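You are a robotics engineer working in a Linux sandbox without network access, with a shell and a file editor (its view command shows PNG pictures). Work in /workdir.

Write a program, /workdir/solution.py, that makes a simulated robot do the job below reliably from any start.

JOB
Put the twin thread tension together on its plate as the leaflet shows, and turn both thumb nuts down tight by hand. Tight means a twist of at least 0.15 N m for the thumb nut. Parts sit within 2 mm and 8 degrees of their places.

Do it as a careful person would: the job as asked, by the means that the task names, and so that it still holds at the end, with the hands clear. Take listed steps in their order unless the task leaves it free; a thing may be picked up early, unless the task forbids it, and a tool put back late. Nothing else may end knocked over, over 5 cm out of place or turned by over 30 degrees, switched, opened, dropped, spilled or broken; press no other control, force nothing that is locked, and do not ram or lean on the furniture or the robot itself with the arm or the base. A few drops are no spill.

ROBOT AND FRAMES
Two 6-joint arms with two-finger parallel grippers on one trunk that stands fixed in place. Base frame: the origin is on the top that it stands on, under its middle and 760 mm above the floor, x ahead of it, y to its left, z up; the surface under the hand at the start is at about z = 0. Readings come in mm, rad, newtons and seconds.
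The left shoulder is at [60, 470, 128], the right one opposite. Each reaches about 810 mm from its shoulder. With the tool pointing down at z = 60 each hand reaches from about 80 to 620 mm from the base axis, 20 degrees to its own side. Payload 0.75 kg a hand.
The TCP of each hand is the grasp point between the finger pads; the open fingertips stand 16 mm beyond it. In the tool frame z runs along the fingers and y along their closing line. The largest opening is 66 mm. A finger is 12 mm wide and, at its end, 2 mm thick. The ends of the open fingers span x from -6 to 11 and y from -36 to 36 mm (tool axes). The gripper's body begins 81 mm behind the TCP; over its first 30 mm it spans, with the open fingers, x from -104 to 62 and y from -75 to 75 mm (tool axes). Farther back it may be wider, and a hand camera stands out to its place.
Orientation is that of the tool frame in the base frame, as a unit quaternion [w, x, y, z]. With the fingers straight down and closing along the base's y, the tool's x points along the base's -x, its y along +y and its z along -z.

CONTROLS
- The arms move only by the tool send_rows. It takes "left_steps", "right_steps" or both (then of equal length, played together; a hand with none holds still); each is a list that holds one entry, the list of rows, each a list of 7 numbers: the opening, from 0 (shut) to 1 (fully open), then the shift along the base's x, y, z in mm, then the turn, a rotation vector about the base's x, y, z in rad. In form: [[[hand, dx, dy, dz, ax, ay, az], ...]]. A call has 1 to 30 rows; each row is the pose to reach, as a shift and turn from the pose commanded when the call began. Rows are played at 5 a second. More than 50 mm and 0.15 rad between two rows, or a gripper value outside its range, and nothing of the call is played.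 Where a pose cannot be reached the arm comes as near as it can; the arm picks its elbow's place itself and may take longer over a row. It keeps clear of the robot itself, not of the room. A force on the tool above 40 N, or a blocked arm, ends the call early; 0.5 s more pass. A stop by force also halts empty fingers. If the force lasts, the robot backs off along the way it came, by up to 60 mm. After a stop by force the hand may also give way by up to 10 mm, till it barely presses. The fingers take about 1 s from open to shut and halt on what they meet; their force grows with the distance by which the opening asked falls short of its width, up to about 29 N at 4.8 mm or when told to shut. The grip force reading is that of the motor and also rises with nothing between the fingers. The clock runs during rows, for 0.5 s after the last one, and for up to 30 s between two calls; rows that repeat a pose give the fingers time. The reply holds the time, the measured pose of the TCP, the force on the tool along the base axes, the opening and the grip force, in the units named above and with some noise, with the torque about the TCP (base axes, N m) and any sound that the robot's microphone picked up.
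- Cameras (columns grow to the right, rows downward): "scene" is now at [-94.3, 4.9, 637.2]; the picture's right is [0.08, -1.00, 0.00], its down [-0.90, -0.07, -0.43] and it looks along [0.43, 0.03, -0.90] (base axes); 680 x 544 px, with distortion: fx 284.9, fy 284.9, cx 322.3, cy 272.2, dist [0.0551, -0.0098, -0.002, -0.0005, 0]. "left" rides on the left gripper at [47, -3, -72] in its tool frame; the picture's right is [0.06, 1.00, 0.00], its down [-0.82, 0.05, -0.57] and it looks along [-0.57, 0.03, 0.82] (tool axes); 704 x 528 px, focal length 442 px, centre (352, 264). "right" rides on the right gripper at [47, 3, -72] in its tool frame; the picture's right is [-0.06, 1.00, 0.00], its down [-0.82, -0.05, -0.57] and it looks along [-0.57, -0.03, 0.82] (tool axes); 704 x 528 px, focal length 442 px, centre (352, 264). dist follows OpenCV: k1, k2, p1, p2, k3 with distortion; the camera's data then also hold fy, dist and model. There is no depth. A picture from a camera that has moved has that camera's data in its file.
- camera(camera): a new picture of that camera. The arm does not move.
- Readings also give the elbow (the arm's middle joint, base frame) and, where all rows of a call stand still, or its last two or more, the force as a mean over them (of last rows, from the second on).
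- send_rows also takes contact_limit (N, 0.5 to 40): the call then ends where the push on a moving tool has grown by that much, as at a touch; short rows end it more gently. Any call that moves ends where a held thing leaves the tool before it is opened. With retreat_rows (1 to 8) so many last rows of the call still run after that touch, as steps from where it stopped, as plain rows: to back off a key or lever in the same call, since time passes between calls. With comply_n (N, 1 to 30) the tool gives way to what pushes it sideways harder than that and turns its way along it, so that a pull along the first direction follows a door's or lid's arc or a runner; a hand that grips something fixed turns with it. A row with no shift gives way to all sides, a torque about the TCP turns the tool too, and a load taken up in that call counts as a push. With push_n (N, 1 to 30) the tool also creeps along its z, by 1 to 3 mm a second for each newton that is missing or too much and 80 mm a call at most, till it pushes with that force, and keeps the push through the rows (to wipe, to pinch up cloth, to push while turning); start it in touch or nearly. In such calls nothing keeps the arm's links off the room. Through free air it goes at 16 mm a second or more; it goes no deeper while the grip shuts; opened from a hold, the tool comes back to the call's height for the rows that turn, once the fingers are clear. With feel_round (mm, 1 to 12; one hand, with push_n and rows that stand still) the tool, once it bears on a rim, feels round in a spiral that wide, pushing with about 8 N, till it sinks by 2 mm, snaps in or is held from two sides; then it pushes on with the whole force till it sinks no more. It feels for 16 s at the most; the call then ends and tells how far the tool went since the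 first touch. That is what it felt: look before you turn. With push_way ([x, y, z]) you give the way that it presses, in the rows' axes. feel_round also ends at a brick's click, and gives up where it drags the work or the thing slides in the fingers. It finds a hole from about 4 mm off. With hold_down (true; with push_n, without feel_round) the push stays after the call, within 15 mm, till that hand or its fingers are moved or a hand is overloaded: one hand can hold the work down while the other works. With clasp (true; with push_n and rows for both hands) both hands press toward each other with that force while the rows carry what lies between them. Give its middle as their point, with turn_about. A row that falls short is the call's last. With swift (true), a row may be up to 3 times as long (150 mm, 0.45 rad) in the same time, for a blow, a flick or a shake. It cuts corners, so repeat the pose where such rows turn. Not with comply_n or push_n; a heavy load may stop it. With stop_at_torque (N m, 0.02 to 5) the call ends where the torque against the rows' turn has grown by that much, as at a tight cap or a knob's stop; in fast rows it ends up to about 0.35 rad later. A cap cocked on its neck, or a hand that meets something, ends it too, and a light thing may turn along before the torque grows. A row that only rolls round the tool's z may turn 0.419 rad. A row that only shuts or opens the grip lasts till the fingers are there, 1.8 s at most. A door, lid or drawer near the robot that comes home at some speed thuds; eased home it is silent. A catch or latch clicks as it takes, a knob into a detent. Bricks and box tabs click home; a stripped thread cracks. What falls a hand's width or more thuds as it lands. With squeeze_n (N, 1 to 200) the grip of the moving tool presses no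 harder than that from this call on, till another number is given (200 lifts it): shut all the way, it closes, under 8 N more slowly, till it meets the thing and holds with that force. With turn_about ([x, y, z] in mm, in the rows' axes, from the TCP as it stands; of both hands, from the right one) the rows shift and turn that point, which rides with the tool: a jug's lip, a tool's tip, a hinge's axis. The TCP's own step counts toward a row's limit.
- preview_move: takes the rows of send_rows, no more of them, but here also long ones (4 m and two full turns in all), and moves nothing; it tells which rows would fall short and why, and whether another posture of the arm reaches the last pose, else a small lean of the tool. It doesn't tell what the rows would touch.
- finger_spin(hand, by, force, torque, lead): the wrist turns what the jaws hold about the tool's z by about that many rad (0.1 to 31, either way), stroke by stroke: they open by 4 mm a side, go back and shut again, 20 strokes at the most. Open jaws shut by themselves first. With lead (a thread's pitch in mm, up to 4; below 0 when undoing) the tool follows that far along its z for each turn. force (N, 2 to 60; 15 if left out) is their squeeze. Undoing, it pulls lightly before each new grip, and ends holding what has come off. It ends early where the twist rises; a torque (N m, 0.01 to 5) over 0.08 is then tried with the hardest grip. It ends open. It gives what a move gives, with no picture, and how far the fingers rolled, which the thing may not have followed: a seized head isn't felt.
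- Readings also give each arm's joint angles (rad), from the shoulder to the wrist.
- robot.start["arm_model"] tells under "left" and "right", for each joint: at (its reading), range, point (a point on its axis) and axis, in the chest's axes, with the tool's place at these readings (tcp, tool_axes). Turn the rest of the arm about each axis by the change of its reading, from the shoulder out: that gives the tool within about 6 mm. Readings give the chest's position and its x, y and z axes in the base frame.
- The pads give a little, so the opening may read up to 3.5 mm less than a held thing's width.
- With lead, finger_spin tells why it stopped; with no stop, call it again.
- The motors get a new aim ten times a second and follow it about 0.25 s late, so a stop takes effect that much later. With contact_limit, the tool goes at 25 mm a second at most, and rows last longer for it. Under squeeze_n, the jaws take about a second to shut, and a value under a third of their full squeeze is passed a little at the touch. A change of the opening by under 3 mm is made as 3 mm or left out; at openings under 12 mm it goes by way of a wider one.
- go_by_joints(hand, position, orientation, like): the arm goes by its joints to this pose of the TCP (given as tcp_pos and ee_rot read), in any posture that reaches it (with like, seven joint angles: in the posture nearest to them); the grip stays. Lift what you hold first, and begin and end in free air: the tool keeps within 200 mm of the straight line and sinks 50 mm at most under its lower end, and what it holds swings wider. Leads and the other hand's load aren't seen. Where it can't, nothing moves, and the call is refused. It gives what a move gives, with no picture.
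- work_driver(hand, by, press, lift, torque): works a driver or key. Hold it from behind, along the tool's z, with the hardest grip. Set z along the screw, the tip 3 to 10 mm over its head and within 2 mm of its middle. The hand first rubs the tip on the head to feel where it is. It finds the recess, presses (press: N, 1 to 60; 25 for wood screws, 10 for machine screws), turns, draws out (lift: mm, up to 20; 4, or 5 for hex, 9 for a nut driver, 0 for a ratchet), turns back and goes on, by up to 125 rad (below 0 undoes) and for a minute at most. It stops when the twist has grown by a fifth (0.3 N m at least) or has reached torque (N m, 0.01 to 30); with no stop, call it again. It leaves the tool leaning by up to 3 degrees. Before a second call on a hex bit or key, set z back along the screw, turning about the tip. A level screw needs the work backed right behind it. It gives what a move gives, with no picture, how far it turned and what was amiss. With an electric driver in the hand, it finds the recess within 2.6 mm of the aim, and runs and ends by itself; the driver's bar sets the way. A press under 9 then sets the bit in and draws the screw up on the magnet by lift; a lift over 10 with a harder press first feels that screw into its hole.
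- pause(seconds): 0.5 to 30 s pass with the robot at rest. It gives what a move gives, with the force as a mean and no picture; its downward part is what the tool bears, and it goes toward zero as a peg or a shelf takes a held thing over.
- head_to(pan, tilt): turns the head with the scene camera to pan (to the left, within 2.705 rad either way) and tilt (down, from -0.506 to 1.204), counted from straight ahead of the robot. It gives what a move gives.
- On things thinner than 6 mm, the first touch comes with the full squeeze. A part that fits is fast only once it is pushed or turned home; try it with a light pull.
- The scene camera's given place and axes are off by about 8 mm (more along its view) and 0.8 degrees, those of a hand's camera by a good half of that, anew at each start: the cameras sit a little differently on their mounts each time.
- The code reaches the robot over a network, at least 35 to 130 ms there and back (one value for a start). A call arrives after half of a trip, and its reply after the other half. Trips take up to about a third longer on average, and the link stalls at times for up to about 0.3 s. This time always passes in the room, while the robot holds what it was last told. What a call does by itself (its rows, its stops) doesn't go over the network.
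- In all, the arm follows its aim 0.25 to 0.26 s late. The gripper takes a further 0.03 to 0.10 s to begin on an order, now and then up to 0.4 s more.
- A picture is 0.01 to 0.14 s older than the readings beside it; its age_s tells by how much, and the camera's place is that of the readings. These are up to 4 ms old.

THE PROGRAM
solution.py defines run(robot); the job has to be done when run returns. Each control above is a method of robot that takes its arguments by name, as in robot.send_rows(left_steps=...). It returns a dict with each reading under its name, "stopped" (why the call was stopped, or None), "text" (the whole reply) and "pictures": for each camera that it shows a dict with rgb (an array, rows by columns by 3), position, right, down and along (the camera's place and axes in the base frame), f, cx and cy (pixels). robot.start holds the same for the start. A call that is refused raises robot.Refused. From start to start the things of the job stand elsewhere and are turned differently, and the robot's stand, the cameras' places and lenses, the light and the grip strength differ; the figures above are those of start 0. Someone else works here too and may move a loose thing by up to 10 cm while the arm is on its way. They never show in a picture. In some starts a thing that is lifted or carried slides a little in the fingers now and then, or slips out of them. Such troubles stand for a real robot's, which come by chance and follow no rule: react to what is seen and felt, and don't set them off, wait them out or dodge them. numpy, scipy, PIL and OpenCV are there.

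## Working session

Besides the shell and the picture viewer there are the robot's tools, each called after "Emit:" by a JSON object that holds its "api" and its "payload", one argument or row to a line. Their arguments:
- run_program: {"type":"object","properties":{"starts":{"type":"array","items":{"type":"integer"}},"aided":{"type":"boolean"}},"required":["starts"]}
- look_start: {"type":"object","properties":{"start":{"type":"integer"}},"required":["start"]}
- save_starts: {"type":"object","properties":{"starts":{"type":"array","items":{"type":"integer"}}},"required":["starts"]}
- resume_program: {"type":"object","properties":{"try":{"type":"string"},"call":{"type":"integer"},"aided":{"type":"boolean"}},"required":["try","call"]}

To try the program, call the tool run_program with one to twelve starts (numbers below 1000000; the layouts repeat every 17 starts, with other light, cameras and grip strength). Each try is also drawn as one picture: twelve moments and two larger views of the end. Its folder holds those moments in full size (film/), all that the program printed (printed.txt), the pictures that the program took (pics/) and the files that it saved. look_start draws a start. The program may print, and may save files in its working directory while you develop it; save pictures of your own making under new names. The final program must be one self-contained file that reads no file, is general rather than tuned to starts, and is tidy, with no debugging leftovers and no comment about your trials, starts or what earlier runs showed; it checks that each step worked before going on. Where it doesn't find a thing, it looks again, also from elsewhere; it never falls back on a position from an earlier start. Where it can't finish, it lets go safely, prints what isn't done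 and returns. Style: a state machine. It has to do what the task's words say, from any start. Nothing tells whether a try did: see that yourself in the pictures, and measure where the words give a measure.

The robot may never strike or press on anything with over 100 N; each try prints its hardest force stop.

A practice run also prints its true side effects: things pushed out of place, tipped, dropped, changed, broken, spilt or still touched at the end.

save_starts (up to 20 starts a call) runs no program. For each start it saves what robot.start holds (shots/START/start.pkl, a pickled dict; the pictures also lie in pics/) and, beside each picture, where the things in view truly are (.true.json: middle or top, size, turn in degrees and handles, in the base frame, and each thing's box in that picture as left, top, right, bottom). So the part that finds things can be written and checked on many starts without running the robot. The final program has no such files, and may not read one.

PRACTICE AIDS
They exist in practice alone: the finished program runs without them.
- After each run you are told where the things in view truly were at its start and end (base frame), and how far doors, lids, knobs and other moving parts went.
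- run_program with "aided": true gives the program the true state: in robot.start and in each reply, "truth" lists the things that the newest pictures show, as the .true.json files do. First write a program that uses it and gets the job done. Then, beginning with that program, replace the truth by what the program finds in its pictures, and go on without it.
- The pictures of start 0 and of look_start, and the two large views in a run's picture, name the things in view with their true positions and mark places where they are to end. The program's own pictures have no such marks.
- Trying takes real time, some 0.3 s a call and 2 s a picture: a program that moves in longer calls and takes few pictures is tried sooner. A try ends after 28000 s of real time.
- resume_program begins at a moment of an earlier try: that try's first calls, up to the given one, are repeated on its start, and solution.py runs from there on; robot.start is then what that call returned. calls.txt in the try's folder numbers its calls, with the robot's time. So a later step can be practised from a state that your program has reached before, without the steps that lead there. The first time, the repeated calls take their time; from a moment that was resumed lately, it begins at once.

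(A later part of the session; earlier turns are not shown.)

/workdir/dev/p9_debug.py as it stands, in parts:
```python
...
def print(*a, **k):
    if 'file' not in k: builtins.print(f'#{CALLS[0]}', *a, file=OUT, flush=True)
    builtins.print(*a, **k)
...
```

```bash
cd /workdir && md5sum solution.py && wc -l solution.py && python3 -m py_compile solution.py && echo compiled && grep -nE "open\(|pickle|truth|np\.load|imwrite|\.save\(|start [0-9]|trial" solution.py; sed -n 1,60p solution.py
```

```text
8a754a7a1812e2f47664afd557b76e53  solution.py
1303 solution.py
compiled
"""Puts the twin thread tension together on its plate and turns both thumb nuts down tight.

As in the leaflet, each stud takes a felt pad, two tension discs, a spring with its narrow end up,
and a thumb nut. Each arm serves the stud on its own side. The scene camera finds things roughly.
The hand cameras then fit their outlines, which puts part, stud and fingers into one picture, so
that the errors of the soft arms drop out.

The states of Job, passed once for each part:

    park -> survey -> [find_plate] -> find_boards -> read_board or search -> take -> bring -> thread
    thread -> lower -> check -> advance                                (pad, disc, spring)
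    thread -> start_nut -> run_down ... -> tighten -> check -> advance (nut)

A state that fails raises Trouble, which leads to retreat and from there to a new try.
Lengths are in mm, angles in rad, and poses are 4 x 4 matrices.
"""
import math
from collections import namedtuple
from contextlib import suppress
from functools import partial
from itertools import product

import cv2
import numpy as np
from scipy.spatial.transform import Rotation

X, Y, Z = np.eye(3)


def unit(v):
    return v / np.maximum(np.linalg.norm(v, axis=-1, keepdims=True), 1e-9)


def turn(vector):
    return cv2.Rodrigues(np.asarray(vector, float))[0]


def turn_of(matrix):
    return Rotation.from_matrix(matrix).as_rotvec()


def turn_onto(a, b):
    """The least rotation that takes direction a to direction b."""
    a, b = unit(a), unit(b)
    axis = np.cross(a, b)
    return turn(unit(axis) * math.atan2(np.linalg.norm(axis), a @ b))


def frame(position=(0, 0, 0), axes=None):
    pose = np.eye(4)
    pose[:3, 3] = position
    if axes is not None:
        pose[:3, :3] = axes
    return pose


def inverse(pose):
    return frame(-pose[:3, :3].T @ pose[:3, 3], pose[:3, :3].T)
```

```bash
cd /workdir && cat dev/p5_arm.py
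```

```text
# ---------------------------------------------------------------- the arms

JOINTS = [0, 1, 3, 4, 5, 6]
BASE, SHOULDER, ELBOW, FOREARM, WRIST, ROLL = range(6)
SAFE_HEIGHT = 132


class Trouble(Exception):
    """A step did not come off."""


def fingers_down(position, yaw=0.0, point=(0, 0, 0), lean=0.0):
    """The tool pose that points down and has this point of the tool at position."""
    axes = turn(Z * yaw) @ np.diag([-1.0, 1, -1]) @ turn(Y * lean)
    return frame(position - axes @ point, axes)


def lifted(pose, height):
    return frame(Z * height) @ pose


def raised(pose):
    """The pose, lifted as far as it takes to clear the things on the table."""
    return lifted(pose, max(SAFE_HEIGHT - pose[2, 3], 0))


class Chain:
    """The kinematics of an arm, from the robot's own model of it."""

    def __init__(self, model, chest):
        self.at = np.array(model['at'])[JOINTS]
        self.points = np.array(model['point'])[JOINTS] + chest
        self.axes = unit(np.array(model['axis'])[JOINTS])
        self.tool = frame(model['tcp'] + chest, turn(turn_of(np.transpose(model['tool_axes']))))
        self.roll_sign = np.sign(self.axes[ROLL] @ self.tool[:3, 2])
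        self.points[ROLL], self.axes[ROLL] = self.tool[:3, 3], self.roll_sign * self.tool[:3, 2]
        self.shoulder = self.points[SHOULDER]
        self.wrist = carry(inverse(self.tool), self.points[WRIST])
        self.length = np.linalg.norm(np.diff(self.points[[SHOULDER, ELBOW, WRIST]], axis=0), axis=1).sum()

    def pose(self, angles, point=(0, 0, 0)):
        """The tool's pose, and how a point of it shifts and turns with each joint."""
        moved, pivots, axes = np.eye(4), [], []
        for pivot, axis, angle in zip(self.points, self.axes, angles - self.at):
            pivots.append(carry(moved, pivot))
            axes.append(moved[:3, :3] @ axis)
            moved = moved @ swing(turn(axis * angle), pivot)
        pose = moved @ self.tool
        return pose, np.hstack([np.cross(axes, carry(pose, point) - pivots), axes]).T

    def leaned(self, pose):
        """The pose, leaned outward about the TCP as far as the arm needs to reach it."""
        axis = unit(np.cross(pose[:3, 3] - self.shoulder, Z))
        for _ in range(50):
            if np.linalg.norm(carry(pose, self.wrist) - self.shoulder) < self.length - 12:
                return pose
            pose = swing(turn(0.01 * axis), pose[:3, 3]) @ pose
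        raise Trouble('a place is out of reach')

    def solve(self, goal, angles):
        """The joint angles for a pose, in the posture nearest to the given angles."""
        for _ in range(30):
            pose, slopes = self.pose(angles)
            miss = np.concatenate([goal[:3, 3] - pose[:3, 3], turn_of(goal[:3, :3] @ pose[:3, :3].T)])
            step = np.linalg.lstsq(slopes, miss, rcond=1e-5)[0]
            angles = angles + step / max(1, np.abs(step).max() / 0.4)
            if np.abs(step).max() < 1e-5:
                break
        return angles

    def steps(self, start, end):
        """Joint angles that lead from start to end in steps short enough for a row."""
        a, b = self.pose(start)[0], self.pose(end)[0]
        size = max(np.linalg.norm((b - a)[:3, 3]) / 48, np.linalg.norm(turn_of(b[:3, :3] @ a[:3, :3].T)) / 0.145)
        return list(np.linspace(start, end, 2 + int(size))[1:])

    def slack(self, angles):
        """How far each joint's aim leads it while it turns down and up, by sag and friction."""
        reach = np.linalg.norm((self.pose(angles)[0][:3, 3] - self.shoulder)[:2])
        return (np.array([-3, -3 - 0.082 * reach, -9 - 0.02 * reach, -3, -4, -4]) / 1000,
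                np.array([3, 7 - 0.021 * reach, 3 - 0.008 * reach, 3, 5, 4]) / 1000)


class Arm:
    """One arm with its camera. Poses are in the base frame as this arm's camera has taught it."""

    def __init__(self, robot, name, side):
        self.robot, self.name, self.side = robot, name, side
        self.chain = Chain(robot.start['arm_model'][name], np.array(robot.start['chest position']))
        self.bias = np.zeros(6)
        self.doubt = np.diag(np.array([0, 0.015, 0.02, 0.035, 0.035, 0]) ** 2)
        self.opening = FULL_OPENING
        self.note(robot.start)
        self.mount = inverse(self.pose) @ camera_pose(robot.start['pictures'][name])
        self.aim = self.taught_at = self.angles

    def note(self, reply):
        read = frame(reply[self.name + '_tcp_pos'],
                     Rotation.from_quat(np.roll(reply[self.name + '_ee_rot'], -1)).as_matrix())
        self.angles = self.chain.solve(read, np.array(reply[self.name + '_joint angles'])[JOINTS])
        self.width = reply[self.name + '_gripper_width']
        self.twist = -read[:3, 2] @ reply[self.name + '_wrist_torque']
        self.reply = reply

    @property
    def pose(self):
        return self.chain.pose(self.angles + self.bias)[0]

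    # -- moving

    def anchor(self):
        """Sends the arm to where it stands, at a safe height, so that its commanded pose is known."""
        aim = self.chain.solve(self.chain.leaned(raised(self.pose)), self.angles + self.bias) - self.bias
        pose = self.chain.pose(aim)[0]
        self.note(self.robot.go_by_joints(
            hand=self.name, position=pose[:3, 3].tolist(), like=self.reply[self.name + '_joint angles'],
            orientation=np.roll(Rotation.from_matrix(pose[:3, :3]).as_quat(), 1).tolist()))
        self.aim = aim

    def rows(self, aims):
        start = self.chain.pose(self.aim)[0]
        rows = [[self.opening / FULL_OPENING, *(pose[:3, 3] - start[:3, 3]),
                 *turn_of(pose[:3, :3] @ start[:3, :3].T)]
                for pose, _ in map(self.chain.pose, aims)]
        return {self.name + '_steps': [np.array(rows).tolist()]}

    def send(self, aims, rest=1, **options):
        """Commands these joint angles in turn."""
        aims = aims + aims[-1:] * rest
        for batch in (aims[k:k + 30] for k in range(0, len(aims), 30)):
            self.note(self.robot.send_rows(**self.rows(batch), **options))
            if self.reply['stopped'] or 'out of reach' in self.reply['text']:
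                self.aim = self.angles
                raise Trouble(f'the {self.name} arm was stopped: {self.reply["stopped"] or "out of reach"}')
            self.aim = batch[-1]

    def plan(self, goals, step):
        """The aims that take the tool along straight lines through these poses."""
        here, path = self.pose, [self.angles]
        for goal in map(self.chain.leaned, goals):
            shift, twist = goal[:3, 3] - here[:3, 3], turn_of(goal[:3, :3] @ here[:3, :3].T)
            count = 1 + int(max(np.linalg.norm(shift), np.linalg.norm(twist) * 280) / step)
            for share in np.arange(1, count + 1) / count:
                between = frame(here[:3, 3] + share * shift, turn(share * twist) @ here[:3, :3])
                path.append(self.chain.solve(between, path[-1] + self.bias) - self.bias)
            here = goal
        lead, aims = self.aim - self.angles, [self.aim]
        for angles, ahead in zip(path, path[1:] + path[-1:]):
            lead = np.clip(lead + 10 * (ahead - angles), *self.chain.slack(angles))
            aims += self.chain.steps(aims[-1], angles + lead)
        return aims[1:]

    def move(self, *goals, step=25):
        self.send(self.plan(goals, step))

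    def hop(self, goal):
        self.move(raised(self.pose), raised(goal), goal)

    def can_move(self, *goals):
        try:
            return 'fall short' not in self.robot.preview_move(**self.rows(self.plan(goals, 15)[-30:]))['text']
        except Trouble:
            return False

    def nudge(self, joints, axes, shift, point):
        """Shifts a point of the tool along some base axes, using as many joints and no others."""
        slopes = self.chain.pose(self.angles + self.bias, point)[1]
        step = np.zeros(6)
        step[joints] = np.linalg.solve(slopes[np.ix_(axes, joints)], shift)
        low, high = self.chain.slack(self.angles)
        margin = 0.008 + 0.4 * (high - low)
        lead = np.clip(self.aim - self.angles, low - margin, high + margin)
        taut = np.clip(lead + 10 * step, np.minimum(low, lead), np.maximum(high, lead))
        self.send([self.angles + taut, self.angles + taut + step])

    def ease(self, weight):
        """Takes the strain off the joints, leaving the shoulder a weight from -1 (light) to 1."""
        low, high = self.chain.slack(self.angles)
        self.send([self.angles + (low + high + weight * np.eye(6)[SHOULDER] * (high - low)) / 2], rest=0)

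    def settle(self, goal, point, across, below, above, tries=16):
        """Brings a point of the tool to its place at goal, within these distances (mm), or into touch."""
        goal, misses = self.chain.leaned(goal), []
        for _ in range(tries):
            miss = carry(goal, point) - carry(self.pose, point)
            misses.append(miss)
            if len(misses) > 3 and np.ptp(misses[-4:], axis=0).max() < 0.5:
                self.ease(0.5)
                return
            aside = np.linalg.norm(miss[:2])
            if aside > 4 or abs(miss[2]) > 7 or np.linalg.norm(np.cross(goal[:3, 2], self.pose[:3, 2])) > 0.03:
                self.move(goal, step=8)
            elif not -above < miss[2] < below:
                self.nudge([SHOULDER], [2], miss[2:], point)
            elif aside > across:
                self.nudge([BASE, WRIST], [0, 1], miss[:2], point)
            else:
                return

    def roll(self, by, step=0.4, **options):
        """Turns the hand about its own axis, clockwise as seen from behind it."""
        count = 1 + int(abs(by) / step)
        way = np.eye(6)[ROLL] * self.chain.roll_sign * by / count
        self.send([self.aim + way * (k + 1) for k in range(count)], rest=2, **options)

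    def set_fingers(self, opening, **options):
        self.opening = opening
        self.send([self.aim], rest=4, **options)

    def let_go(self, opening):
        """Stops pressing on anything, then opens."""
        self.ease(0)
        self.set_fingers(opening)

    # -- seeing

    def picture(self):
        return self.robot.camera(camera=self.name)['pictures'][self.name]

    def calibrate(self):
        """Finds how the camera sits on the hand from the edges of the open fingers."""
        shot = Shot(self.picture(), self.mount)
        fit = shot.fit(lambda eye: fingers_outline(self.width), np.eye(4), (6, 6, 0.03), reach=70)
        if fit.share < 0.7:
            raise Trouble(f'the {self.name} camera does not show its fingers')
        self.mount = inverse(fit.pose) @ self.mount

    def look(self):
        shot = Shot(self.picture(), self.pose @ self.mount)
        for side in (1, -1):
            shot.block(carry(self.pose, np.vstack([finger_corners(self.width, side, rise) for rise in (0, 70)])))
        return shot

    def learn(self, level):
        """Corrects the joints' offsets by the measured pose of a thing that stands on the table."""
        seen = inverse(self.pose) @ level
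        self.doubt = self.doubt + np.diag([0, 1, 1, 1, 1, 0]) * 1e-4 * np.sum((self.angles - self.taught_at) ** 2)
        slopes = self.chain.pose(self.angles + self.bias, seen[:3, 3])[1][2:5]
        miss = np.array([-level[2, 3], *turn_of(turn_onto(level[:3, 2], Z))[:2]])
        noise = np.diag([1.5, 0.006, 0.006]) ** 2
        gain = self.doubt @ slopes.T @ np.linalg.inv(slopes @ self.doubt @ slopes.T + noise)
        self.bias, self.doubt = self.bias + gain @ miss, self.doubt - gain @ slopes @ self.doubt
        self.taught_at = self.angles
        return self.pose @ seen
```

```bash
cd /workdir && cat dev/p7_job.py
```

```text
# ---------------------------------------------------------------- the job

FIRM_TWIST, WRIST_FRICTION = 0.22, 0.06
Block = namedtuple('Block', 'pose half radius top')
MAST = Block(frame((-70, 0, 0)), (70, 0), 50, 700)


class Missing(Trouble):
    """A thing was looked for and not found."""


class Unreachable(Trouble):
    """No pose of the hand gets at a place."""


def sure(fit, what, least=0.6, trouble=Trouble):
    if fit.share < least:
        raise trouble(f'{what} is not where it was expected')
    return fit.pose


def tilt(pose):
    return math.acos(np.clip(pose[2, 2], -1, 1))


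def askew(axis, tool):
    """How far the fingers are from pointing down this axis; a slanting jaw counts most."""
    return math.acos(np.clip(-tool[:3, 2] @ axis, -1, 1)) + 2 * abs(tool[:3, 1] @ axis)


def apart(a, b):
    return math.hypot(a[0] - b[0], a[1] - b[1])


def gap_to(block, points):
    """How far the points stay from an upright box with rounded corners."""
    aside = np.maximum(np.abs(carry(inverse(block.pose), points)[:, :2]) - block.half, 0)
    return np.maximum(np.linalg.norm(aside, axis=1) - block.radius, points[:, 2] - block.top).min()


class Station:
    """A stud, the arm on its side, and what that arm knows of the things around it."""

    def __init__(self, robot, name, side):
        self.name, self.side, self.arm = name, side, Arm(robot, name, side)
        self.tip = stud_foot(side) + (STUD_TIP - SLAB_TOP) * Z
        self.rest = np.array([220.0, side * 370, 200])
        self.stack, self.pegged, self.twist = [], [], 0.0
        self.plate = self.board = self.shift = None

    @property
    def seat(self):
        return stud_foot(self.side) + Z * sum(kind.height for kind, _ in self.stack)


class Job:
    """The state machine. Each state is a method that returns the next state, or None at the end."""
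    TRIES, MISSES = 9, 4
    HEAD_POSES = ((0, 1.12), (0.15, 1.04), (-0.15, 1.2))
    LEANS = (0, 0.2, -0.2, 0.35, -0.35, 0.55, -0.55, -0.7)

    def __init__(self, robot):
        self.robot = robot
        self.stations = [Station(robot, 'left', 1), Station(robot, 'right', -1)]
        self.steps = [(kind, station) for kind in LEAFLET_ORDER for station in self.stations]
        self.view = self.floor = self.grip = None
        self.begin_step()

    def begin_step(self):
        self.kind, self.station = self.steps[0]
        self.arm, self.part, self.earlier = self.station.arm, frame(self.station.rest), None
        self.troubles, self.misses, self.free_twists = 0, 0, []

    def run(self):
        state = self.prepare
        while state:
            try:
                state = state()
            except (Trouble, self.robot.Refused) as trouble:
                self.misses += isinstance(trouble, Missing)
                state = self.try_again(trouble, self.retreat)
        self.report()

    def report(self):
        for kind, station in self.steps:
            goal = 'turned down tight' if kind is NUT else 'in its place'
            print(f'Not done: a {kind.name} is not {goal} on the {station.name} stud.')
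        if not self.steps:
            left, right = (station.twist for station in self.stations)
            print(f'Done: the nuts are tight at {left:.2f} and {right:.2f} N m.')

    def try_again(self, why, state):
        """Counts a failed try. Once the tries are spent, the only way on is the retreat."""
        print(f'{self.station.name} {self.kind.name}: {why}')
        self.troubles += 1
        if self.troubles > self.TRIES + 3:
            return None
        return self.retreat if self.spent else state

    @property
    def spent(self):
        return self.troubles >= self.TRIES or self.misses >= self.MISSES

    @property
    def slant(self):
        """The turn of the hand by which each new try looks from another side."""
        return self.station.side * (0, -0.35, 0.35)[self.troubles % 3]

    def outline(self, eye):
        return part_outline(self.kind, eye)

    def plate_outline(self, eye, added=()):
        return plate_outline(eye, [*added, *(part for station in self.stations for part in station.stack)])

    def holds(self):
        return self.arm.opening == 0 and -6 < self.arm.width - 2 * self.kind.radius < 2

    # -- choosing a pose for the hand

    def blocks(self, place, floor):
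        """The things that stand higher than floor, but for the peg or stud at place."""
        plate = self.station.plate
        blocks, posts = [MAST, Block(plate, (40, 95), 0, 8), Block(plate, (22, 63), 12, SLAB_TOP)], []
        for station in self.stations:
            stud = plate @ frame(station.seat)
            posts += [Block(stud, 0, STUD_RADIUS, STUD_TIP), Block(stud, 0, PAD.radius, station.seat[2])]
            if station.board is not None:
                blocks.append(Block(station.board, 62, 0, 8))
                posts += [Block(station.board @ frame(peg), 0, 12, PEG_SEAT + SPRING.height) for peg in PEGS]
        blocks += [post for post in posts if apart(post.pose[:, 3], place) > 10]
        return [block for block in blocks if block.top > floor + 4]

    def reach_for(self, place, point, misfit, aside=0, floor=0, clear_to=0):
        """The pose with the most room and the least misfit that has a point of the tool at place.

        The camera's line of sight needs room as well. Leaflets are taken to lean back from just
        behind the plate, or from x = clear_to."""
        arm, blocks = self.arm, self.blocks(place, floor)
        hand, sight = hand_points(2 * self.kind.radius + 16), np.linspace(arm.mount[:3, 3], point, 20)[:-3]
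        leaflet = max(self.station.plate[0, 3] + 75, clear_to)
        out = unit((place - arm.chain.shoulder) * (1, 1, 0))
        outward, rated = math.atan2(out[1], out[0]), []
        for lean, yaw in product(self.LEANS, outward + np.arange(-20, 21) * 0.15):
            pose = fingers_down(place, yaw, point, lean)
            points = carry(pose, hand)
            gap, view = (min(gap_to(block, them) for block in blocks) for them in (points, carry(pose, sight)))
            room = min(25, gap, np.min(leaflet + 0.49 * points[:, 2] - points[:, 0]))
            if gap > -1 and room > -35 and -2.8 < arm.side * yaw < 1.8:
                cost = 3 * abs(yaw - outward - aside - self.slant) + 60 * misfit(pose)
                rated.append((min(room, 4 * room) + 2 * np.clip(view, -5, 10) - cost, pose))
        for margin in (8, 2):
            nearer = frame(-margin * out)
            for _, pose in sorted(rated, key=lambda item: -item[0]):
                if arm.can_move(raised(pose), pose, nearer @ pose, nearer @ raised(pose)):
                    return pose
        raise Unreachable('the hand cannot get at it')

    # -- finding things

    def prepare(self):
        for station in self.stations:
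            station.arm.anchor()
        return self.park

    def park(self):
        """Takes the hands clear of the work and out of the scene camera's way."""
        self.grip = None
        for station in self.stations:
            station.arm.opening = FULL_OPENING
            if np.linalg.norm(station.arm.pose[:3, 3] - station.rest) > 25:
                station.arm.hop(fingers_down(station.rest))
        return self.survey if self.steps and not self.spent else None

    def survey(self):
        pan, down = self.HEAD_POSES[self.misses % 3]
        self.robot.head_to(pan=pan, tilt=down)
        self.view = TopView(self.robot.camera(camera='scene')['pictures']['scene'])
        self.earlier = self.earlier or self.view
        return self.find_plate if self.station.plate is None else self.find_boards

    def find_plate(self):
        station, arm = self.station, self.arm
        if self.troubles:
            arm.move(fingers_down(station.rest, self.slant))
        arm.calibrate()
        plates = self.view.plates()
        if not plates:
            raise Missing('the plate is not in view')
        arm.move(fingers_down(carry(plates[0], 0.6 * station.tip * Y + 175 * Z), self.slant, (-25, 0, 0)))
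        fit = arm.look().fit(self.plate_outline, plates[0], (20, 15, 0.08), 150 * Z, 130)
        station.plate = arm.learn(sure(fit, 'the plate', trouble=Missing))
        station.shift = (station.plate - plates[0])[:3, 3] * (1, 1, 0)
        return self.find_boards

    def find_boards(self):
        for board in self.view.boards()[::-1]:
            board = frame(self.station.shift) @ board
            on_right = (inverse(self.station.plate) @ board)[1, 3] < 0
            self.stations[int(on_right)].board = board
        return self.search if self.kind is NUT else self.read_board

    def read_board(self):
        """Looks what the pegs carry. A part that they lack is searched for before the next is taken."""
        station, arm = self.station, self.arm
        if station.board is None:
            raise Missing('the peg board is not in view')
        arm.move(fingers_down(station.board[:3, 3] + 170 * Z, self.slant - 1.2 * station.side, (-45, 0, 0)))
        shot = arm.look()
        fit = shot.fit(board_outline, station.board, (15, 12, 0.06), 150 * Z, 130)
        board, parts = sure(fit, 'the peg board', trouble=Missing), []
        for peg in PEGS:
            fits = {kind: shot.fit(partial(part_outline, kind), board @ frame(peg), (1.5, 1.5, 0.005))
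                    for kind in (PAD, DISC, SPRING)}
            shares = {kind: fit.share for kind, fit in fits.items() if fit.share > 0.6 and fit.score > 35}
            if shares:
                parts.append((max(shares, key=shares.get), peg))
        station.board = arm.learn(shot.fit(partial(board_outline, parts=parts), board, (5, 5, 0.03)).pose)
        station.pegged = [(kind, station.board @ frame(peg)) for kind, peg in parts]
        wanted = [index for index, (kind, _) in enumerate(parts) if kind is self.kind]
        if len(wanted) < self.steps.count(self.steps[0]):
            return self.search
        self.part, self.floor = station.pegged.pop(wanted[0])[1], 8
        return self.take

    def likely_places(self):
        """Where the scene shows a change or a nut; then all around the part's last known place."""
        station, view = self.station, self.view

        def in_front(places):
            return [place for place in places if place[0] < station.plate[0, 3] + 160
                    and abs(place[1]) < 450 and gap_to(MAST, place[None]) > 30]

        places = in_front(view.changes(self.earlier))[:4]
        if self.kind is NUT:
            tips = carry(station.plate, [other.tip for other in self.stations]) - station.shift
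            tips = at_height(tips, view.eye, view.LEVEL)
            nuts = [place for place in view.nuts() if min(apart(place, tip) for tip in tips) > 30]
            places += sorted(nuts[:len(self.steps)], key=lambda place: -station.side * place[1])
        around = sorted(np.mgrid[-180:181:60, -180:181:60, :1].reshape(3, -1).T, key=np.linalg.norm)
        around = [step for step in around if np.linalg.norm(step) <= 90 * min(self.misses, 2)]
        return [place + station.shift for place in places] + in_front(self.part[:3, 3] * (1, 1, 0) + around)

    def look_down_on(self, place, aside):
        """A picture from above a place, with the parts on the studs and pegs left out."""
        self.arm.hop(self.reach_for(place, (-45, 0, 145), partial(askew, Z), aside))
        shot = self.arm.look()
        for station in self.stations:
            stack = [(kind, self.station.plate @ frame(foot)) for kind, foot in station.stack]
            for kind, pose in stack + station.pegged:
                shot.block(carry(pose, part_hull(kind)))
        return shot

    def can_rest(self, pose):
        """Whether a loose part can lie at this pose: on the plate's top, on a peg or lower down."""
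        station, middle = self.station, carry(pose, self.kind.height / 2 * Z)
        x, y, _ = np.abs(carry(inverse(station.plate), middle))
        if lowest(self.kind, pose) > SLAB_TOP - 10:
            return x < 42 and y < 83 and math.hypot(x, y - STUD_APART / 2) > 12
        if lowest(self.kind, pose) > PEG_SEAT - 7:
            return station.board is not None and min(apart(peg, middle) for peg in carry(station.board, PEGS)) < 12
        return x > 28 or y > 69

    def matches(self, shot, eye, point):
        """The (merit, pose) pairs, best first, at which the part shows near a line of sight."""
        kind, matches = self.kind, []
        for floor, axes in product((3, PEG_SEAT + 2, SLAB_TOP + 2), attitudes(kind)):
            guess = frame(at_height(point[None], eye, floor)[0], axes) @ frame(-kind.height / 2 * Z)
            matches.append(find_part(shot, kind, lifted(guess, floor - lowest(kind, guess))))
        return sorted((match for match in matches if match[0] and self.can_rest(match[1])),
                      key=lambda match: -match[0])

    def recognise(self, place):
        """The part's pose, if two views agree that it lies near a place, whichever way up."""
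        kind, middle = self.kind, self.kind.height / 2 * Z
        shot = self.look_down_on(place, 1.2 * self.station.side)
        matches = self.matches(shot, self.view.eye, place + self.view.LEVEL * Z)
        if matches and apart(carry(matches[0][1], middle), place) > 20:
            matches = self.matches(shot, shot.camera[:3, 3], carry(matches[0][1], middle))
        if not matches:
            return None
        shot, best, found = self.look_down_on(carry(matches[0][1], middle), 0), 0, None
        for merit, first in matches[:12]:
            again, pose = find_part(shot, kind, first)
            change = np.sum((carry(pose - first, middle) / 18) ** 2 + ((pose - first)[:3, 2] / 0.3) ** 2)
            merit *= again * math.exp(-change)
            if merit > best and change < 3 and self.can_rest(pose):
                best, found = merit, pose
        return frame(found[:3, 3]) if best and tilt(found) < 0.15 else found

    def search(self):
        for place in self.likely_places():
            with suppress(Unreachable):
                part = self.recognise(place)
                if part is not None:
                    self.part, self.floor = part, lowest(self.kind, part)
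                    return self.take
        raise Missing('it is not to be found')

    # -- taking a part

    def take(self):
        kind, arm, waist = self.kind, self.arm, self.kind.waist * Z
        room_below = carry(self.part, waist)[2] - self.floor
        pinch = np.array([PINCH_X, 0, FINGERTIP - np.clip(room_below - 4.5, 2, 6)])
        grasp = self.reach_for(carry(self.part, waist), pinch, partial(askew, self.part[:3, 2]),
                               floor=self.floor, clear_to=self.part[0, 3] + 30)
        wobble = 0.06 if self.troubles else 0.005

        def at_part(short):
            return frame(carry(self.part, waist) - carry(grasp, pinch + short * Z)) @ grasp

        arm.opening = 2 * kind.radius + 16
        arm.hop(at_part(42))
        self.see_part((5, 4, wobble), 40)
        arm.settle(at_part(4), pinch, 2, 3, 4)
        self.see_part((3, 3, wobble))
        if room_below < 4:
            arm.settle(at_part(4), pinch, 1, 2, 4)
            arm.settle(at_part(0), pinch, 4, 3, 0.8, tries=4)
            arm.ease(0.5)
        else:
            arm.settle(at_part(0), pinch, 1.3 if kind is NUT else 0.8, 2.5, 2)
        self.close_on_part()
        self.grip = inverse(arm.pose) @ self.part
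        self.see_grip(arm.look(), (2, 2, 0.03))
        arm.move(lifted(arm.pose, 20), step=5)
        return self.bring

    def see_part(self, slack, reach=0):
        """Measures the part where it lies."""
        fit = self.arm.look().fit(self.outline, self.part, slack, self.kind.waist * Z, reach)
        if lowest(self.kind, sure(fit, 'it')) < self.floor - 8:
            raise Trouble('it does not lie as expected')
        self.part = fit.pose

    def close_on_part(self):
        self.arm.set_fingers(0, squeeze_n=12 if self.kind is PAD else 200)
        if not self.holds():
            raise Trouble('the fingers did not close on it')

    def see_grip(self, shot, slide):
        """Measures how the part sits in the fingers."""
        fit = shot.fit(self.outline, self.arm.pose @ self.grip, slide, self.kind.height * Z)
        self.part = sure(fit, 'it', 0.5)
        self.grip = inverse(self.arm.pose) @ self.part

    # -- putting it on its stud

    def over_stud(self, height):
        """The tool's pose that holds the part upright on the stud's axis, this far above the tip."""
        plate, pose = self.station.plate, fingers_down(np.zeros(3))
        pose = frame(axes=turn_onto((pose @ self.grip)[:3, 2], plate[:3, 2])) @ pose
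        return frame(carry(plate, self.station.tip + height * Z) - carry(pose, self.grip[:3, 3])) @ pose

    def see_plate(self, shot, slack):
        """Measures the plate past the part; gives the part's pose from the tip of the stud."""
        station = self.station
        shot.block(carry(self.part, part_hull(self.kind)))
        station.plate = sure(shot.fit(self.plate_outline, station.plate, slack, station.tip), 'the plate', 0.5)
        return inverse(station.plate @ frame(station.tip)) @ self.part

    def compare(self, slack=(1.5, 1.5, 0.006), slide=(2, 2, 0.05)):
        """Looks at the held part and the plate; gives the part's pose from the tip of the stud."""
        shot = self.arm.look()
        self.see_grip(shot, slide)
        return self.see_plate(shot, slack)

    def bring(self):
        if tilt(fingers_down(np.zeros(3)) @ self.grip) > 0.45:
            return self.set_down
        self.arm.hop(self.over_stud(28))
        self.compare((5, 5, 0.02), (3, 3, 0.1))
        return self.thread

    def thread(self):
        """Steers the part's hole over the tip of the stud by sight and lowers it on."""
        arm = self.arm
        arm.settle(self.over_stud(7), self.grip[:3, 3], 1.5, 4, 4)
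        part, stalls = self.compare(), 0
        for _ in range(26):
            height, aside = part[2, 3], np.linalg.norm(part[:2, 3])
            if height < -2.2 and aside < min(-0.7 * height, 2.5):
                return self.start_nut if self.kind is NUT else self.lower
            if tilt(part) > 0.2 or aside > 5 or stalls > 5:
                break
            if aside > (1.0 if stalls == 0 else 0.5) and (height > 1 or stalls > 1):
                arm.nudge([BASE, WRIST], [0, 1], -part[:2, 3], self.grip[:3, 3])
            else:
                arm.nudge([SHOULDER], [2], [min(3.5 - height, -3)], self.grip[:3, 3])
            part = self.compare()
            stalls = stalls + 1 if height - 0.4 < part[2, 3] < 1 else 0
        raise Trouble('it did not go onto the stud')

    def lower(self):
        station, arm = self.station, self.arm
        place = carry(station.plate, station.seat + max(FINGERTIP - self.grip[2, 3] + 6, 3) * Z)
        arm.move(frame(place - carry(arm.pose, self.grip[:3, 3])) @ arm.pose, step=4)
        self.see_grip(arm.look(), (2, 2, 0.05))
        if self.part[2, 3] > carry(station.plate, station.tip)[2] - 5:
            raise Trouble('it does not slide down the stud')
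        arm.let_go(2 * self.kind.radius + 14)
        return self.check

    def check(self):
        """Looks from aside whether the part is on the stud, and whether it sits in its place."""
        station, arm, kind, seat = self.station, self.arm, self.kind, self.station.seat
        arm.move(raised(arm.pose), step=12)
        arm.opening = FULL_OPENING
        if kind is NUT:
            arm.anchor()
        arm.move(fingers_down(carry(station.plate, station.tip + 40 * Z), self.slant, (-20, 0, 0)))
        shot, outline = arm.look(), partial(self.plate_outline, added=[(kind, seat)])
        station.plate = sure(shot.fit(outline, station.plate, (3, 3, 0.015), station.tip, 30), 'the plate')
        self.grip, self.floor = None, seat[2]
        for rise in np.arange(-1, (station.tip - seat)[2], 6):
            fit = shot.fit(self.outline, station.plate @ frame(seat + rise * Z), (0.5, 3, 0.03))
            self.part, part = fit.pose, inverse(station.plate @ frame(seat)) @ fit.pose
            if fit.share < 0.55 or part[2, 3] < max(rise - 4.5, -kind.height / 3):
                continue
            if part[2, 3] < 2.5 and tilt(part) < 0.14 and (station.twist > FIRM_TWIST or kind is not NUT):
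                return self.advance
            return self.try_again('it is not home', self.start_nut if kind is NUT else self.take)
        self.free_twists, station.twist = [], 0.0
        raise Trouble('it is not on the stud')

    def advance(self):
        self.station.stack.append((self.kind, self.station.seat))
        self.steps.pop(0)
        if self.steps:
            self.begin_step()
        return self.park

    # -- turning a nut down

    def start_nut(self):
        self.arm.let_go(44)
        self.grip = frame((0, 0, FINGERTIP + 1), np.diag([-1.0, 1, -1]))
        self.free_twists = [WRIST_FRICTION]
        return self.run_down

    def run_down(self):
        """One stroke: grips the nut and turns it by half a turn, or until it resists."""
        station, arm = self.station, self.arm
        if len(self.free_twists) > 24:
            raise Trouble('it does not run down the thread')
        shot = arm.look()
        self.part = sure(shot.fit(self.outline, self.part, (3, 3, 0.03), NUT.height * Z), 'it')
        height = self.see_plate(shot, (3, 3, 0.015))[2, 3]
        gap = height + (station.tip - station.seat)[2]
        arm.settle(self.over_stud(height), self.grip[:3, 3], 1.8, 5, 3.5)
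        arm.ease(0.6 if gap > 4.5 else 0.2)
        arm.roll(-1.5)
        self.close_on_part()
        try:
            arm.roll(3, step=0.4 if gap > 1.4 else 0.11, stop_at_torque=FIRM_TWIST)
        except Trouble:
            if gap > 1.4:
                raise
            return self.tighten
        self.free_twists.append(arm.twist)
        arm.set_fingers(40)
        arm.roll(-1.5)
        return self.run_down

    def tighten(self):
        """Leans on the nut until the twist exceeds that of the free strokes by enough."""
        station, arm = self.station, self.arm
        for _ in range(12):
            arm.roll(0.015)
            station.twist = arm.twist - np.median(self.free_twists)
            if station.twist > FIRM_TWIST:
                break
        arm.let_go(40)
        return self.check

    # -- when a step has failed

    def retreat(self):
        """Lifts the hand clear, with the part if it still holds it, and picks up the thread again."""
        station, arm = self.station, self.arm
        if self.free_twists or not self.holds():
            arm.let_go(min(max(arm.width + 10, 2 * self.kind.radius + 16), FULL_OPENING))
        with suppress(Trouble):
            arm.move(raised(arm.pose), step=12)
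        arm.anchor()
        if self.grip is None:
            return self.park
        self.part = arm.pose @ self.grip
        if self.holds():
            return self.set_down if self.spent or self.troubles % 3 == 0 else self.bring
        at_stud = apart(self.part[:, 3], carry(station.plate, station.tip)) < 35
        return self.check if at_stud and not self.spent else self.park

    def set_down(self):
        """Stands the part on the bare table, as near to upright as the hand can turn it."""
        arm, station = self.arm, self.station
        place = self.view.free_place(np.array([150, station.side * 200, 10])) + station.shift
        pose = self.reach_for(place + 10 * Z, self.grip[:3, 3], lambda tool: tilt(tool @ self.grip))
        tips = carry(pose, np.vstack([finger_corners(arm.width, side) for side in (1, -1)]))
        pose = lifted(pose, 1 - min(lowest(self.kind, pose @ self.grip), tips[:, 2].min()))
        arm.hop(lifted(pose, 15))
        arm.settle(pose, self.grip[:3, 3], 6, 3, 2, tries=3)
        arm.let_go(2 * self.kind.radius + 16)
        self.part, self.grip = arm.pose @ self.grip, None
        return self.try_again('it is set down to be taken anew', self.retreat)


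def run(robot):
    Job(robot).run()
```

```bash
cd /workdir && cp solution.py dev/solution_8a754a7a.py && cp dev/p5_arm.py dev/p5_arm.bak && cp dev/p7_job.py dev/p7_job.bak && cat dev/t_cal.py && cat dev/build.sh && cat dev/p2_edges.py
```

```text
"""offline: finger calibration, one pass against several"""
import sys,json,glob; sys.path.insert(0,'/workdir/dev')
from t_fit import *
from multiprocessing import Pool
np.set_printoptions(precision=2,suppress=True,linewidth=200)
def mount(side):
    s=1 if side=='left' else -1
    return frame((47,-3*s,-72),turn(turn_of(np.array([[0.06*s,1,0],[-0.82,0.05*s,-0.57],[-0.57,0.03*s,0.82]]).T)))
def cal(f):
    side='left' if 'left' in f.split('/')[-1] else 'right'; J=json.load(open(f.replace('.png','.json')))
    pic=dict(rgb=np.ascontiguousarray(cv2.imread(f)[...,::-1]),f=J.get('f',442.4),cx=352,cy=264); m=mount(side); out=[]
    for k in range(3):
        fit=Shot(pic,m).fit(lambda eye:fingers_outline(66),np.eye(4),(6,6,0.03),reach=70); m=inverse(fit.pose)@m
        out+=[fit.share,np.linalg.norm(fit.pose[:3,3]),np.linalg.norm(turn_of(fit.pose[:3,:3]))*57.3]
    return f,np.array(out)
if __name__=='__main__':
    seen={}
    for r in sorted(glob.glob('runs/0[12]*_start*')): seen[r.split('start')[-1]]=r
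    files=[]
    for r in seen.values():
        for side in ('left','right'): files+=sorted(glob.glob(f'{r}/pics/*_{side}.png'),key=lambda f:int(f.split('/')[-1].split('_')[0]))[:2]
    files+=glob.glob('shots/*/pics/000_left.png')+glob.glob('shots/*/pics/000_right.png')
    R=Pool(2).map(cal,files); A=np.array([r[1] for r in R]); print(len(A)); print(np.percentile(A,[0,2,10,50,98,100],axis=0))
    for f,a in R:
        if a[0]<0.93 or a[4]>1 or a[6]<0.93: print(f,a)
#!/bin/bash
cd /workdir/dev; cat p1_geom.py p2_edges.py p3_models.py p4_scene.py p5_arm.py "$@" > ../solution.py; python -c "import ast;ast.parse(open('/workdir/solution.py').read())"


# ---------------------------------------------------------------- outlines
# An outline is an array with a row for each edge point: place (3), tangent (3, anticlockwise as
# the eye sees it), the radius of the rounding, and the tint (3) by which inside exceeds outside.

def edge_points(points, tangents, tint, radius=0.0):
    rows = np.zeros((len(points), 10))
    rows[:, :3], rows[:, 3:6], rows[:, 6], rows[:, 7:] = points, tangents, radius, tint
    return rows


def edge_line(a, b, tint, radius=0.0, step=2.0):
    a, b = np.array(a, float), np.array(b, float)
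    count = max(1, int(np.linalg.norm(b - a) / step))
    share = (np.arange(count) + 0.5) / count
    return edge_points(a + share[:, None] * (b - a), unit(b - a), tint, radius)


def edge_circle(centre, radius, tint, count=48):
    angle = np.arange(count) * 2 * math.pi / count
    out = np.stack([np.cos(angle), np.sin(angle), 0 * angle], axis=1)
    return edge_points(centre + radius * out, np.cross(Z, out), tint)


def faces_eye(rows, eye, slope=0.0):
    """How squarely the wall under each level edge point faces the eye."""
    wall = unit(np.cross(rows[:, 3:6], Z) + slope * Z)
    return np.sum(wall * unit(eye - rows[:, :3]), axis=1)


def edge_lathe(foot, profile, eye, tint, count=48):
    """The silhouette of a turned shape about the z axis; its profile lists (radius, height)."""
    rings = [edge_circle(foot + height * Z, radius, tint, count) for radius, height in profile]
    reach, rows = eye - foot, []
    fronts = [np.full(count, reach[2] < profile[0][1])]
    for ring, (low, bottom), (high, top) in zip(rings, profile, profile[1:]):
        slope = (low - high) / (top - bottom)
        fronts.append(faces_eye(ring, eye, slope) > 0)
        graze = (low - slope * (reach[2] - bottom)) / max(math.hypot(reach[0], reach[1]), 1e-6)
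        for side in (1, -1) if abs(graze) < 0.97 and top - bottom > 6 else ():
            out = turn(Z * (math.atan2(reach[1], reach[0]) + side * math.acos(graze))) @ X
            ends = [foot + low * out + bottom * Z, foot + high * out + top * Z]
            rows.append(edge_line(*ends[::side], tint, step=1.5))
    fronts.append(np.full(count, reach[2] > profile[-1][1]))
    for ring, below, above in zip(rings, fronts, fronts[1:]):
        ring[below, 3:6] *= -1
        rows.append(ring[below != above])
    return np.vstack(rows)


def edge_slab(half, corner, bottom, top, eye, tint, bevel=0.0, step=2.5):
    """The silhouette of a level slab with rounded corners."""
    a, b = half[0] - corner, half[1] - corner
    hubs = np.array([[a, b, 0], [-a, b, 0], [-a, -b, 0], [a, -b, 0]])
    arc = edge_circle(np.zeros(3), corner - bevel, tint, 4 * max(1, round(corner / 1.6)))
    rows = []
    for k, quarter in enumerate(np.split(arc, 4)):
        quarter[:, :3] += hubs[k]
        out = (corner - bevel) * (turn(Z * k * math.pi / 2) @ Y)
        rows += [quarter, edge_line(hubs[k] + out, hubs[(k + 1) % 4] + out, tint, step=step)]
    rows = np.vstack(rows)
    rows[:, 2], rows[:, 6] = top - bevel, bevel
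    rows[faces_eye(rows, eye) > 0, 2] = bottom + bevel
    return rows


def at_height(points, eye, height):
    """Where the lines of sight through these points cross a level plane."""
    share = (height - eye[2]) / (points[:, 2] - eye[2])
    return eye + share[:, None] * (points - eye)


def behind_post(points, eye, foot, radius, height):
    """Which points an upright cylinder hides."""
    hidden = np.zeros(len(points), bool)
    for level in foot[2] + np.linspace(0, height, 2 + int(height / 3)):
        near = np.linalg.norm(at_height(points, eye, level)[:, :2] - foot[:2], axis=1) < radius
        hidden |= near & (points[:, 2] < level + 0.5)
    return hidden


# ---------------------------------------------------------------- fitting outlines to pictures

FAINT_EDGE = 3.0
Fit = namedtuple('Fit', 'pose share score')


def peaks(score, size, least=-np.inf):
    """The rows and columns of the local maxima of an array, highest first."""
    found = np.argwhere((score > least) & (score == cv2.dilate(score, np.ones((size, size)))))
    return found[np.argsort(-score[tuple(found.T)])]


def camera_pose(picture):
    axes = np.array([picture['right'], picture['down'], picture['along']], float).T
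    return frame(picture['position'], turn(turn_of(axes)))


class Shot:
    """A picture from a hand camera at a given pose, in which known outlines are measured."""

    def __init__(self, picture, camera):
        self.rgb, self.camera, self.f = picture['rgb'].astype(np.float32), camera, picture['f']
        self.centre = np.array([picture['cx'], picture['cy']]) - 0.5
        self.blocked = np.zeros(self.rgb.shape[:2], bool)
        self.gain = 200 / max(np.percentile(self.rgb[::4, ::4, 1], 85), 40)

    def project(self, seen):
        return self.f * seen[:, :2] / np.maximum(seen[:, 2:], 1) + self.centre

    def pixels(self, points):
        return self.project(carry(inverse(self.camera), points))

    def slid(self, pose, pixel, by):
        """The pose, swung about the eye so that what shows at a pixel moves by so many pixels."""
        rays = [self.camera[:3, :3] @ (*(at - self.centre), self.f) for at in (pixel, pixel + by)]
        return swing(turn_onto(*rays), self.camera[:3, 3]) @ pose

    def region(self, points, margin=1):
        """The mask of what the hull of these points covers, with a margin in pixels."""
        hull = cv2.convexHull(np.clip(self.pixels(points), -4000, 4000).astype(np.int32))
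        mask = cv2.fillConvexPoly(np.zeros(self.blocked.shape, np.uint8), hull, 1)
        return cv2.polylines(mask, [hull], True, 1, 2 * margin) > 0

    def block(self, points):
        """Leaves what the hull of these points covers out of all fits."""
        self.blocked |= self.region(points, 5)

    def stripes(self, way):
        """How clearly each pixel lies among fine stripes that run across a direction, 0 to 1."""
        grey = cv2.GaussianBlur(self.rgb[..., 1] * self.gain / 80, (0, 0), 0.8)
        right, down = cv2.Sobel(grey, -1, 1, 0), cv2.Sobel(grey, -1, 0, 1)
        along, across = (np.minimum(*(cv2.dilate(sign * slope, np.ones((7, 7))) for sign in (1, -1)))
                         for slope in (way[0] * right + way[1] * down, way[1] * right - way[0] * down))
        return (np.clip(along - across / 2, 0, 1) * ~self.blocked).astype(np.float32)

    def clear(self, pixels, border=3):
        height, width = self.blocked.shape
        u, v = np.round(pixels[..., 0]).astype(int), np.round(pixels[..., 1]).astype(int)
        inside = (u >= border) & (u < width - border) & (v >= border) & (v < height - border)
        return inside & ~self.blocked[np.clip(v, 0, height - 1), np.clip(u, 0, width - 1)]

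    def colours(self, pixels):
        return cv2.remap(self.rgb, pixels.astype(np.float32), None, cv2.INTER_LINEAR,
                         borderMode=cv2.BORDER_REPLICATE)

    def lay(self, outline, pose):
        """An outline's points in the camera's frame, their pixels, outward normals and tints."""
        pose = inverse(self.camera) @ pose
        rows = outline(inverse(pose)[:3, 3])
        points = carry(pose, rows[:, :3])
        out = unit(np.cross(points, rows[:, 3:6] @ pose[:3, :3].T))
        points = points + rows[:, 6:7] * out
        return points, self.project(points), unit(out[:, :2]), rows[:, 7:]

    def steps(self, pixels, normals, tints, reach):
        """The offset and strength of the best edge along each normal; no tint means any."""
        along = np.arange(-reach - 1.5, reach + 1.6, 0.5)
        line = pixels[:, None] + along[:, None] * normals[:, None]
        across = normals[:, None, ::-1] * (1.2, -1.2)
        profile = sum(self.colours(line + k * across) for k in (-1, 0, 1)) * self.gain / 3
        drop = profile[:, :-4] - profile[:, 4:]
        strength = np.where(tints.any(axis=1)[:, None], np.einsum('nsc,nc->ns', drop, tints),
                            np.linalg.norm(drop, axis=2) / 1.7)
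        before, here, after = strength[:, :-2], strength[:, 1:-1], strength[:, 2:]
        crests = (here >= before) & (here > after) & self.clear(line[:, 3:-3])
        liking = np.sqrt(np.maximum(here, 0)) * crests * np.exp(-0.7 * (along[3:-3] / reach) ** 2)
        best = np.arange(len(pixels)), liking.argmax(axis=1)
        bend = np.minimum(before[best] - 2 * here[best] + after[best], -1e-6)
        offset = along[3:-3][best[1]] + np.clip(0.25 * (before[best] - after[best]) / bend, -0.3, 0.3)
        return offset, np.where(liking[best] > 0, here[best], 0)

    def refine(self, outline, pose, expected, slack, pivot, reaches):
        """Draws an outline from pose onto the nearest edges, held to expected by its slack."""
        stiffness = np.diag(np.repeat(slack, (2, 1, 3)) ** -2.0)
        for reach in reaches:
            points, pixels, normals, tints = self.lay(outline, pose)
            seen = self.clear(pixels)
            if seen.sum() < 8:
                return Fit(pose, 0.0, 0.0)
            points, pixels, normals = points[seen], pixels[seen], normals[seen]
            offset, strength = self.steps(pixels, normals, tints[seen], reach)
            trust = np.clip((strength - FAINT_EDGE) / 25, 0, 1)
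            pull = np.column_stack([normals * self.f, np.sum(normals * (self.centre - pixels), axis=1)])
            pull = pull / points[:, 2:] @ self.camera[:3, :3].T
            slope = np.hstack([pull, np.cross(carry(self.camera, points) - pivot, pull)])
            gone = pose @ inverse(expected)
            gone = np.concatenate([carry(gone, pivot) - pivot, turn_of(gone[:3, :3])])
            step = np.zeros(6)
            for scale in np.geomspace(reach, max(reach / 4, 0.7), 5):
                weight = trust / (1 + ((offset - slope @ step) / scale) ** 2) ** 2
                step = np.linalg.solve(slope.T * weight @ slope + stiffness,
                                       slope.T * weight @ offset - stiffness @ gone)
            pose = frame(step[:3]) @ swing(turn(step[3:]), pivot) @ pose
        miss = np.abs(offset - slope @ step)
        share = np.mean((miss < 1.2) & (strength > FAINT_EDGE + 2))
        strain = gone @ stiffness @ gone
        return Fit(pose, share * (strain < 40), np.sum(np.sqrt(trust) * np.exp(-miss ** 2)) - 0.2 * strain)

    def fit(self, outline, expected, slack, pivot=(0, 0, 0), reach=0):
        """The best fit of an outline that is expected at a pose, give or take its slack.

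        The slack is (mm aside, mm in height, rad about the pivot). With a reach (pixels), the
        outline is also sought that far from where it is expected."""
        dice = np.random.default_rng(0)

        def near(pose, aside, height, twist):
            return [frame(a * (aside, aside, height)) @ pose @ swing(turn(twist * b), pivot)
                    for a, b in [np.zeros((2, 3)), *dice.normal(size=(12, 2, 3))]]

        def refined(starts, reaches):
            return [self.refine(outline, start, expected, slack, carry(expected, pivot), reaches)
                    for start in starts]

        starts = near(expected, *np.multiply(slack, 0.6))
        starts = self.search(outline, starts, reach) if reach else starts
        fits = refined(starts + [expected], (12, 9, 6, 4, 2.5, 2)) + refined([expected], (3, 2.5, 2))
        best = max(fits, key=lambda fit: fit.score)
        return max(refined(near(best.pose, 0.3, 0.3, 0.5 * slack[2]), (6, 4, 2.5, 2, 2)) + [best],
                   key=lambda fit: fit.score)

    def search(self, outline, poses, reach):
        """Slides the outline at each pose over the picture; returns poses at which it matches."""
        small = cv2.GaussianBlur(cv2.resize(self.rgb, None, fx=0.25, fy=0.25,
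                                            interpolation=cv2.INTER_AREA), (0, 0), 0.8)
        span = int(reach / 4)
        slopes = np.stack([cv2.Sobel(small, -1, 1, 0), cv2.Sobel(small, -1, 0, 1)]) * self.gain / 8
        slopes[:, self.blocked[2::4, 2::4]] = 0
        slopes = np.pad(slopes, ((0, 0), (2 * span, 2 * span), (2 * span, 2 * span), (0, 0)))
        ranks = []
        for pose in poses:
            _, pixels, normals, tints = self.lay(outline, pose)
            score = np.zeros((2 * span + 1,) * 2, np.float32)
            cells = np.round((pixels - 1.5) / 4).astype(int) + span
            for (u, v), normal, tint in zip(cells, normals.tolist(), tints.astype(np.float32)):
                patch = slopes[:, max(v, 0):v + 2 * span + 1, max(u, 0):u + 2 * span + 1]
                if min(u, v) >= 0 and patch.shape[1:3] == score.shape:
                    drop = -normal[0] * patch[0] - normal[1] * patch[1]
                    match = drop @ tint if tint.any() else np.linalg.norm(drop, axis=2) / 1.7
                    score += match / (np.abs(match) + 5)
            middle = np.median(pixels, axis=0)
            ranks.append([(score[v, u], self.slid(pose, middle, 4 * (np.array([u, v]) - span)))
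                          for v, u in peaks(score, 5)[:5]])
        best = sorted((rank[0] for rank in ranks[1:]), key=lambda item: -item[0])[:7]
        return [pose for _, pose in ranks[0] + best]
```

```bash
cd /workdir && cat > dev/t_cal2.py <<'EOF'
"""offline: finger calibration in two passes; how far a third pass would still move it"""
import sys; sys.path.insert(0,'/workdir/dev')
from t_cal import *
if __name__=='__main__':
    seen={}
    for r in sorted(glob.glob('runs/0[12]*_start*')): seen[r.split('start')[-1]]=r
    files=[]
    for r in seen.values():
        for side in ('left','right'): files+=sorted(glob.glob(f'{r}/pics/*_{side}.png'),key=lambda f:int(f.split('/')[-1].split('_')[0]))[:2]
    files+=glob.glob('shots/*/pics/000_left.png')+glob.glob('shots/*/pics/000_right.png')
    R=Pool(2).map(cal,files); A=np.array([r[1] for r in R]); print(len(A),'columns: share, mm, deg for each of three passes'); print(np.percentile(A,[0,1,2,10,50,98,100],axis=0))
    for f,a in R:
        if a[0]<0.93 or a[3]<0.93 or a[4]>1 or a[7]>1: print(f,a)
EOF
timeout 570 python dev/t_cal2.py
```

```text
386 columns: share, mm, deg for each of three passes
[[ 0.61  1.53  0.1   0.61  0.    0.    0.61  0.    0.  ]
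 [ 0.9   1.84  0.18  0.96  0.    0.    0.96  0.    0.  ]
 [ 0.96  1.98  0.22  0.96  0.    0.    0.96  0.    0.  ]
 [ 0.98  2.96  0.39  0.98  0.    0.    0.98  0.    0.  ]
 [ 1.    5.94  0.71  1.    0.    0.    1.    0.    0.  ]
 [ 1.   11.39  1.22  1.    0.    0.01  1.    0.    0.  ]
 [ 1.   14.12  2.94  1.    4.77  2.86  1.    0.01  0.01]]
runs/018_start20/pics/000_right.png [0.91 3.82 0.62 0.91 0.   0.   0.91 0.   0.  ]
runs/018_start24/pics/000_left.png [0.61 8.2  2.4  0.61 0.02 0.07 0.61 0.01 0.01]
runs/029_start49/pics/000_right.png [ 0.82 11.14  2.34  0.99  2.8   2.86  0.99  0.    0.01]
runs/029_start49/pics/070_right.png [ 0.87 11.    2.94  0.88  0.06  0.09  0.88  0.    0.  ]
shots/102/pics/000_right.png [0.65 9.86 0.95 0.98 4.77 1.03 0.98 0.   0.  ]
```

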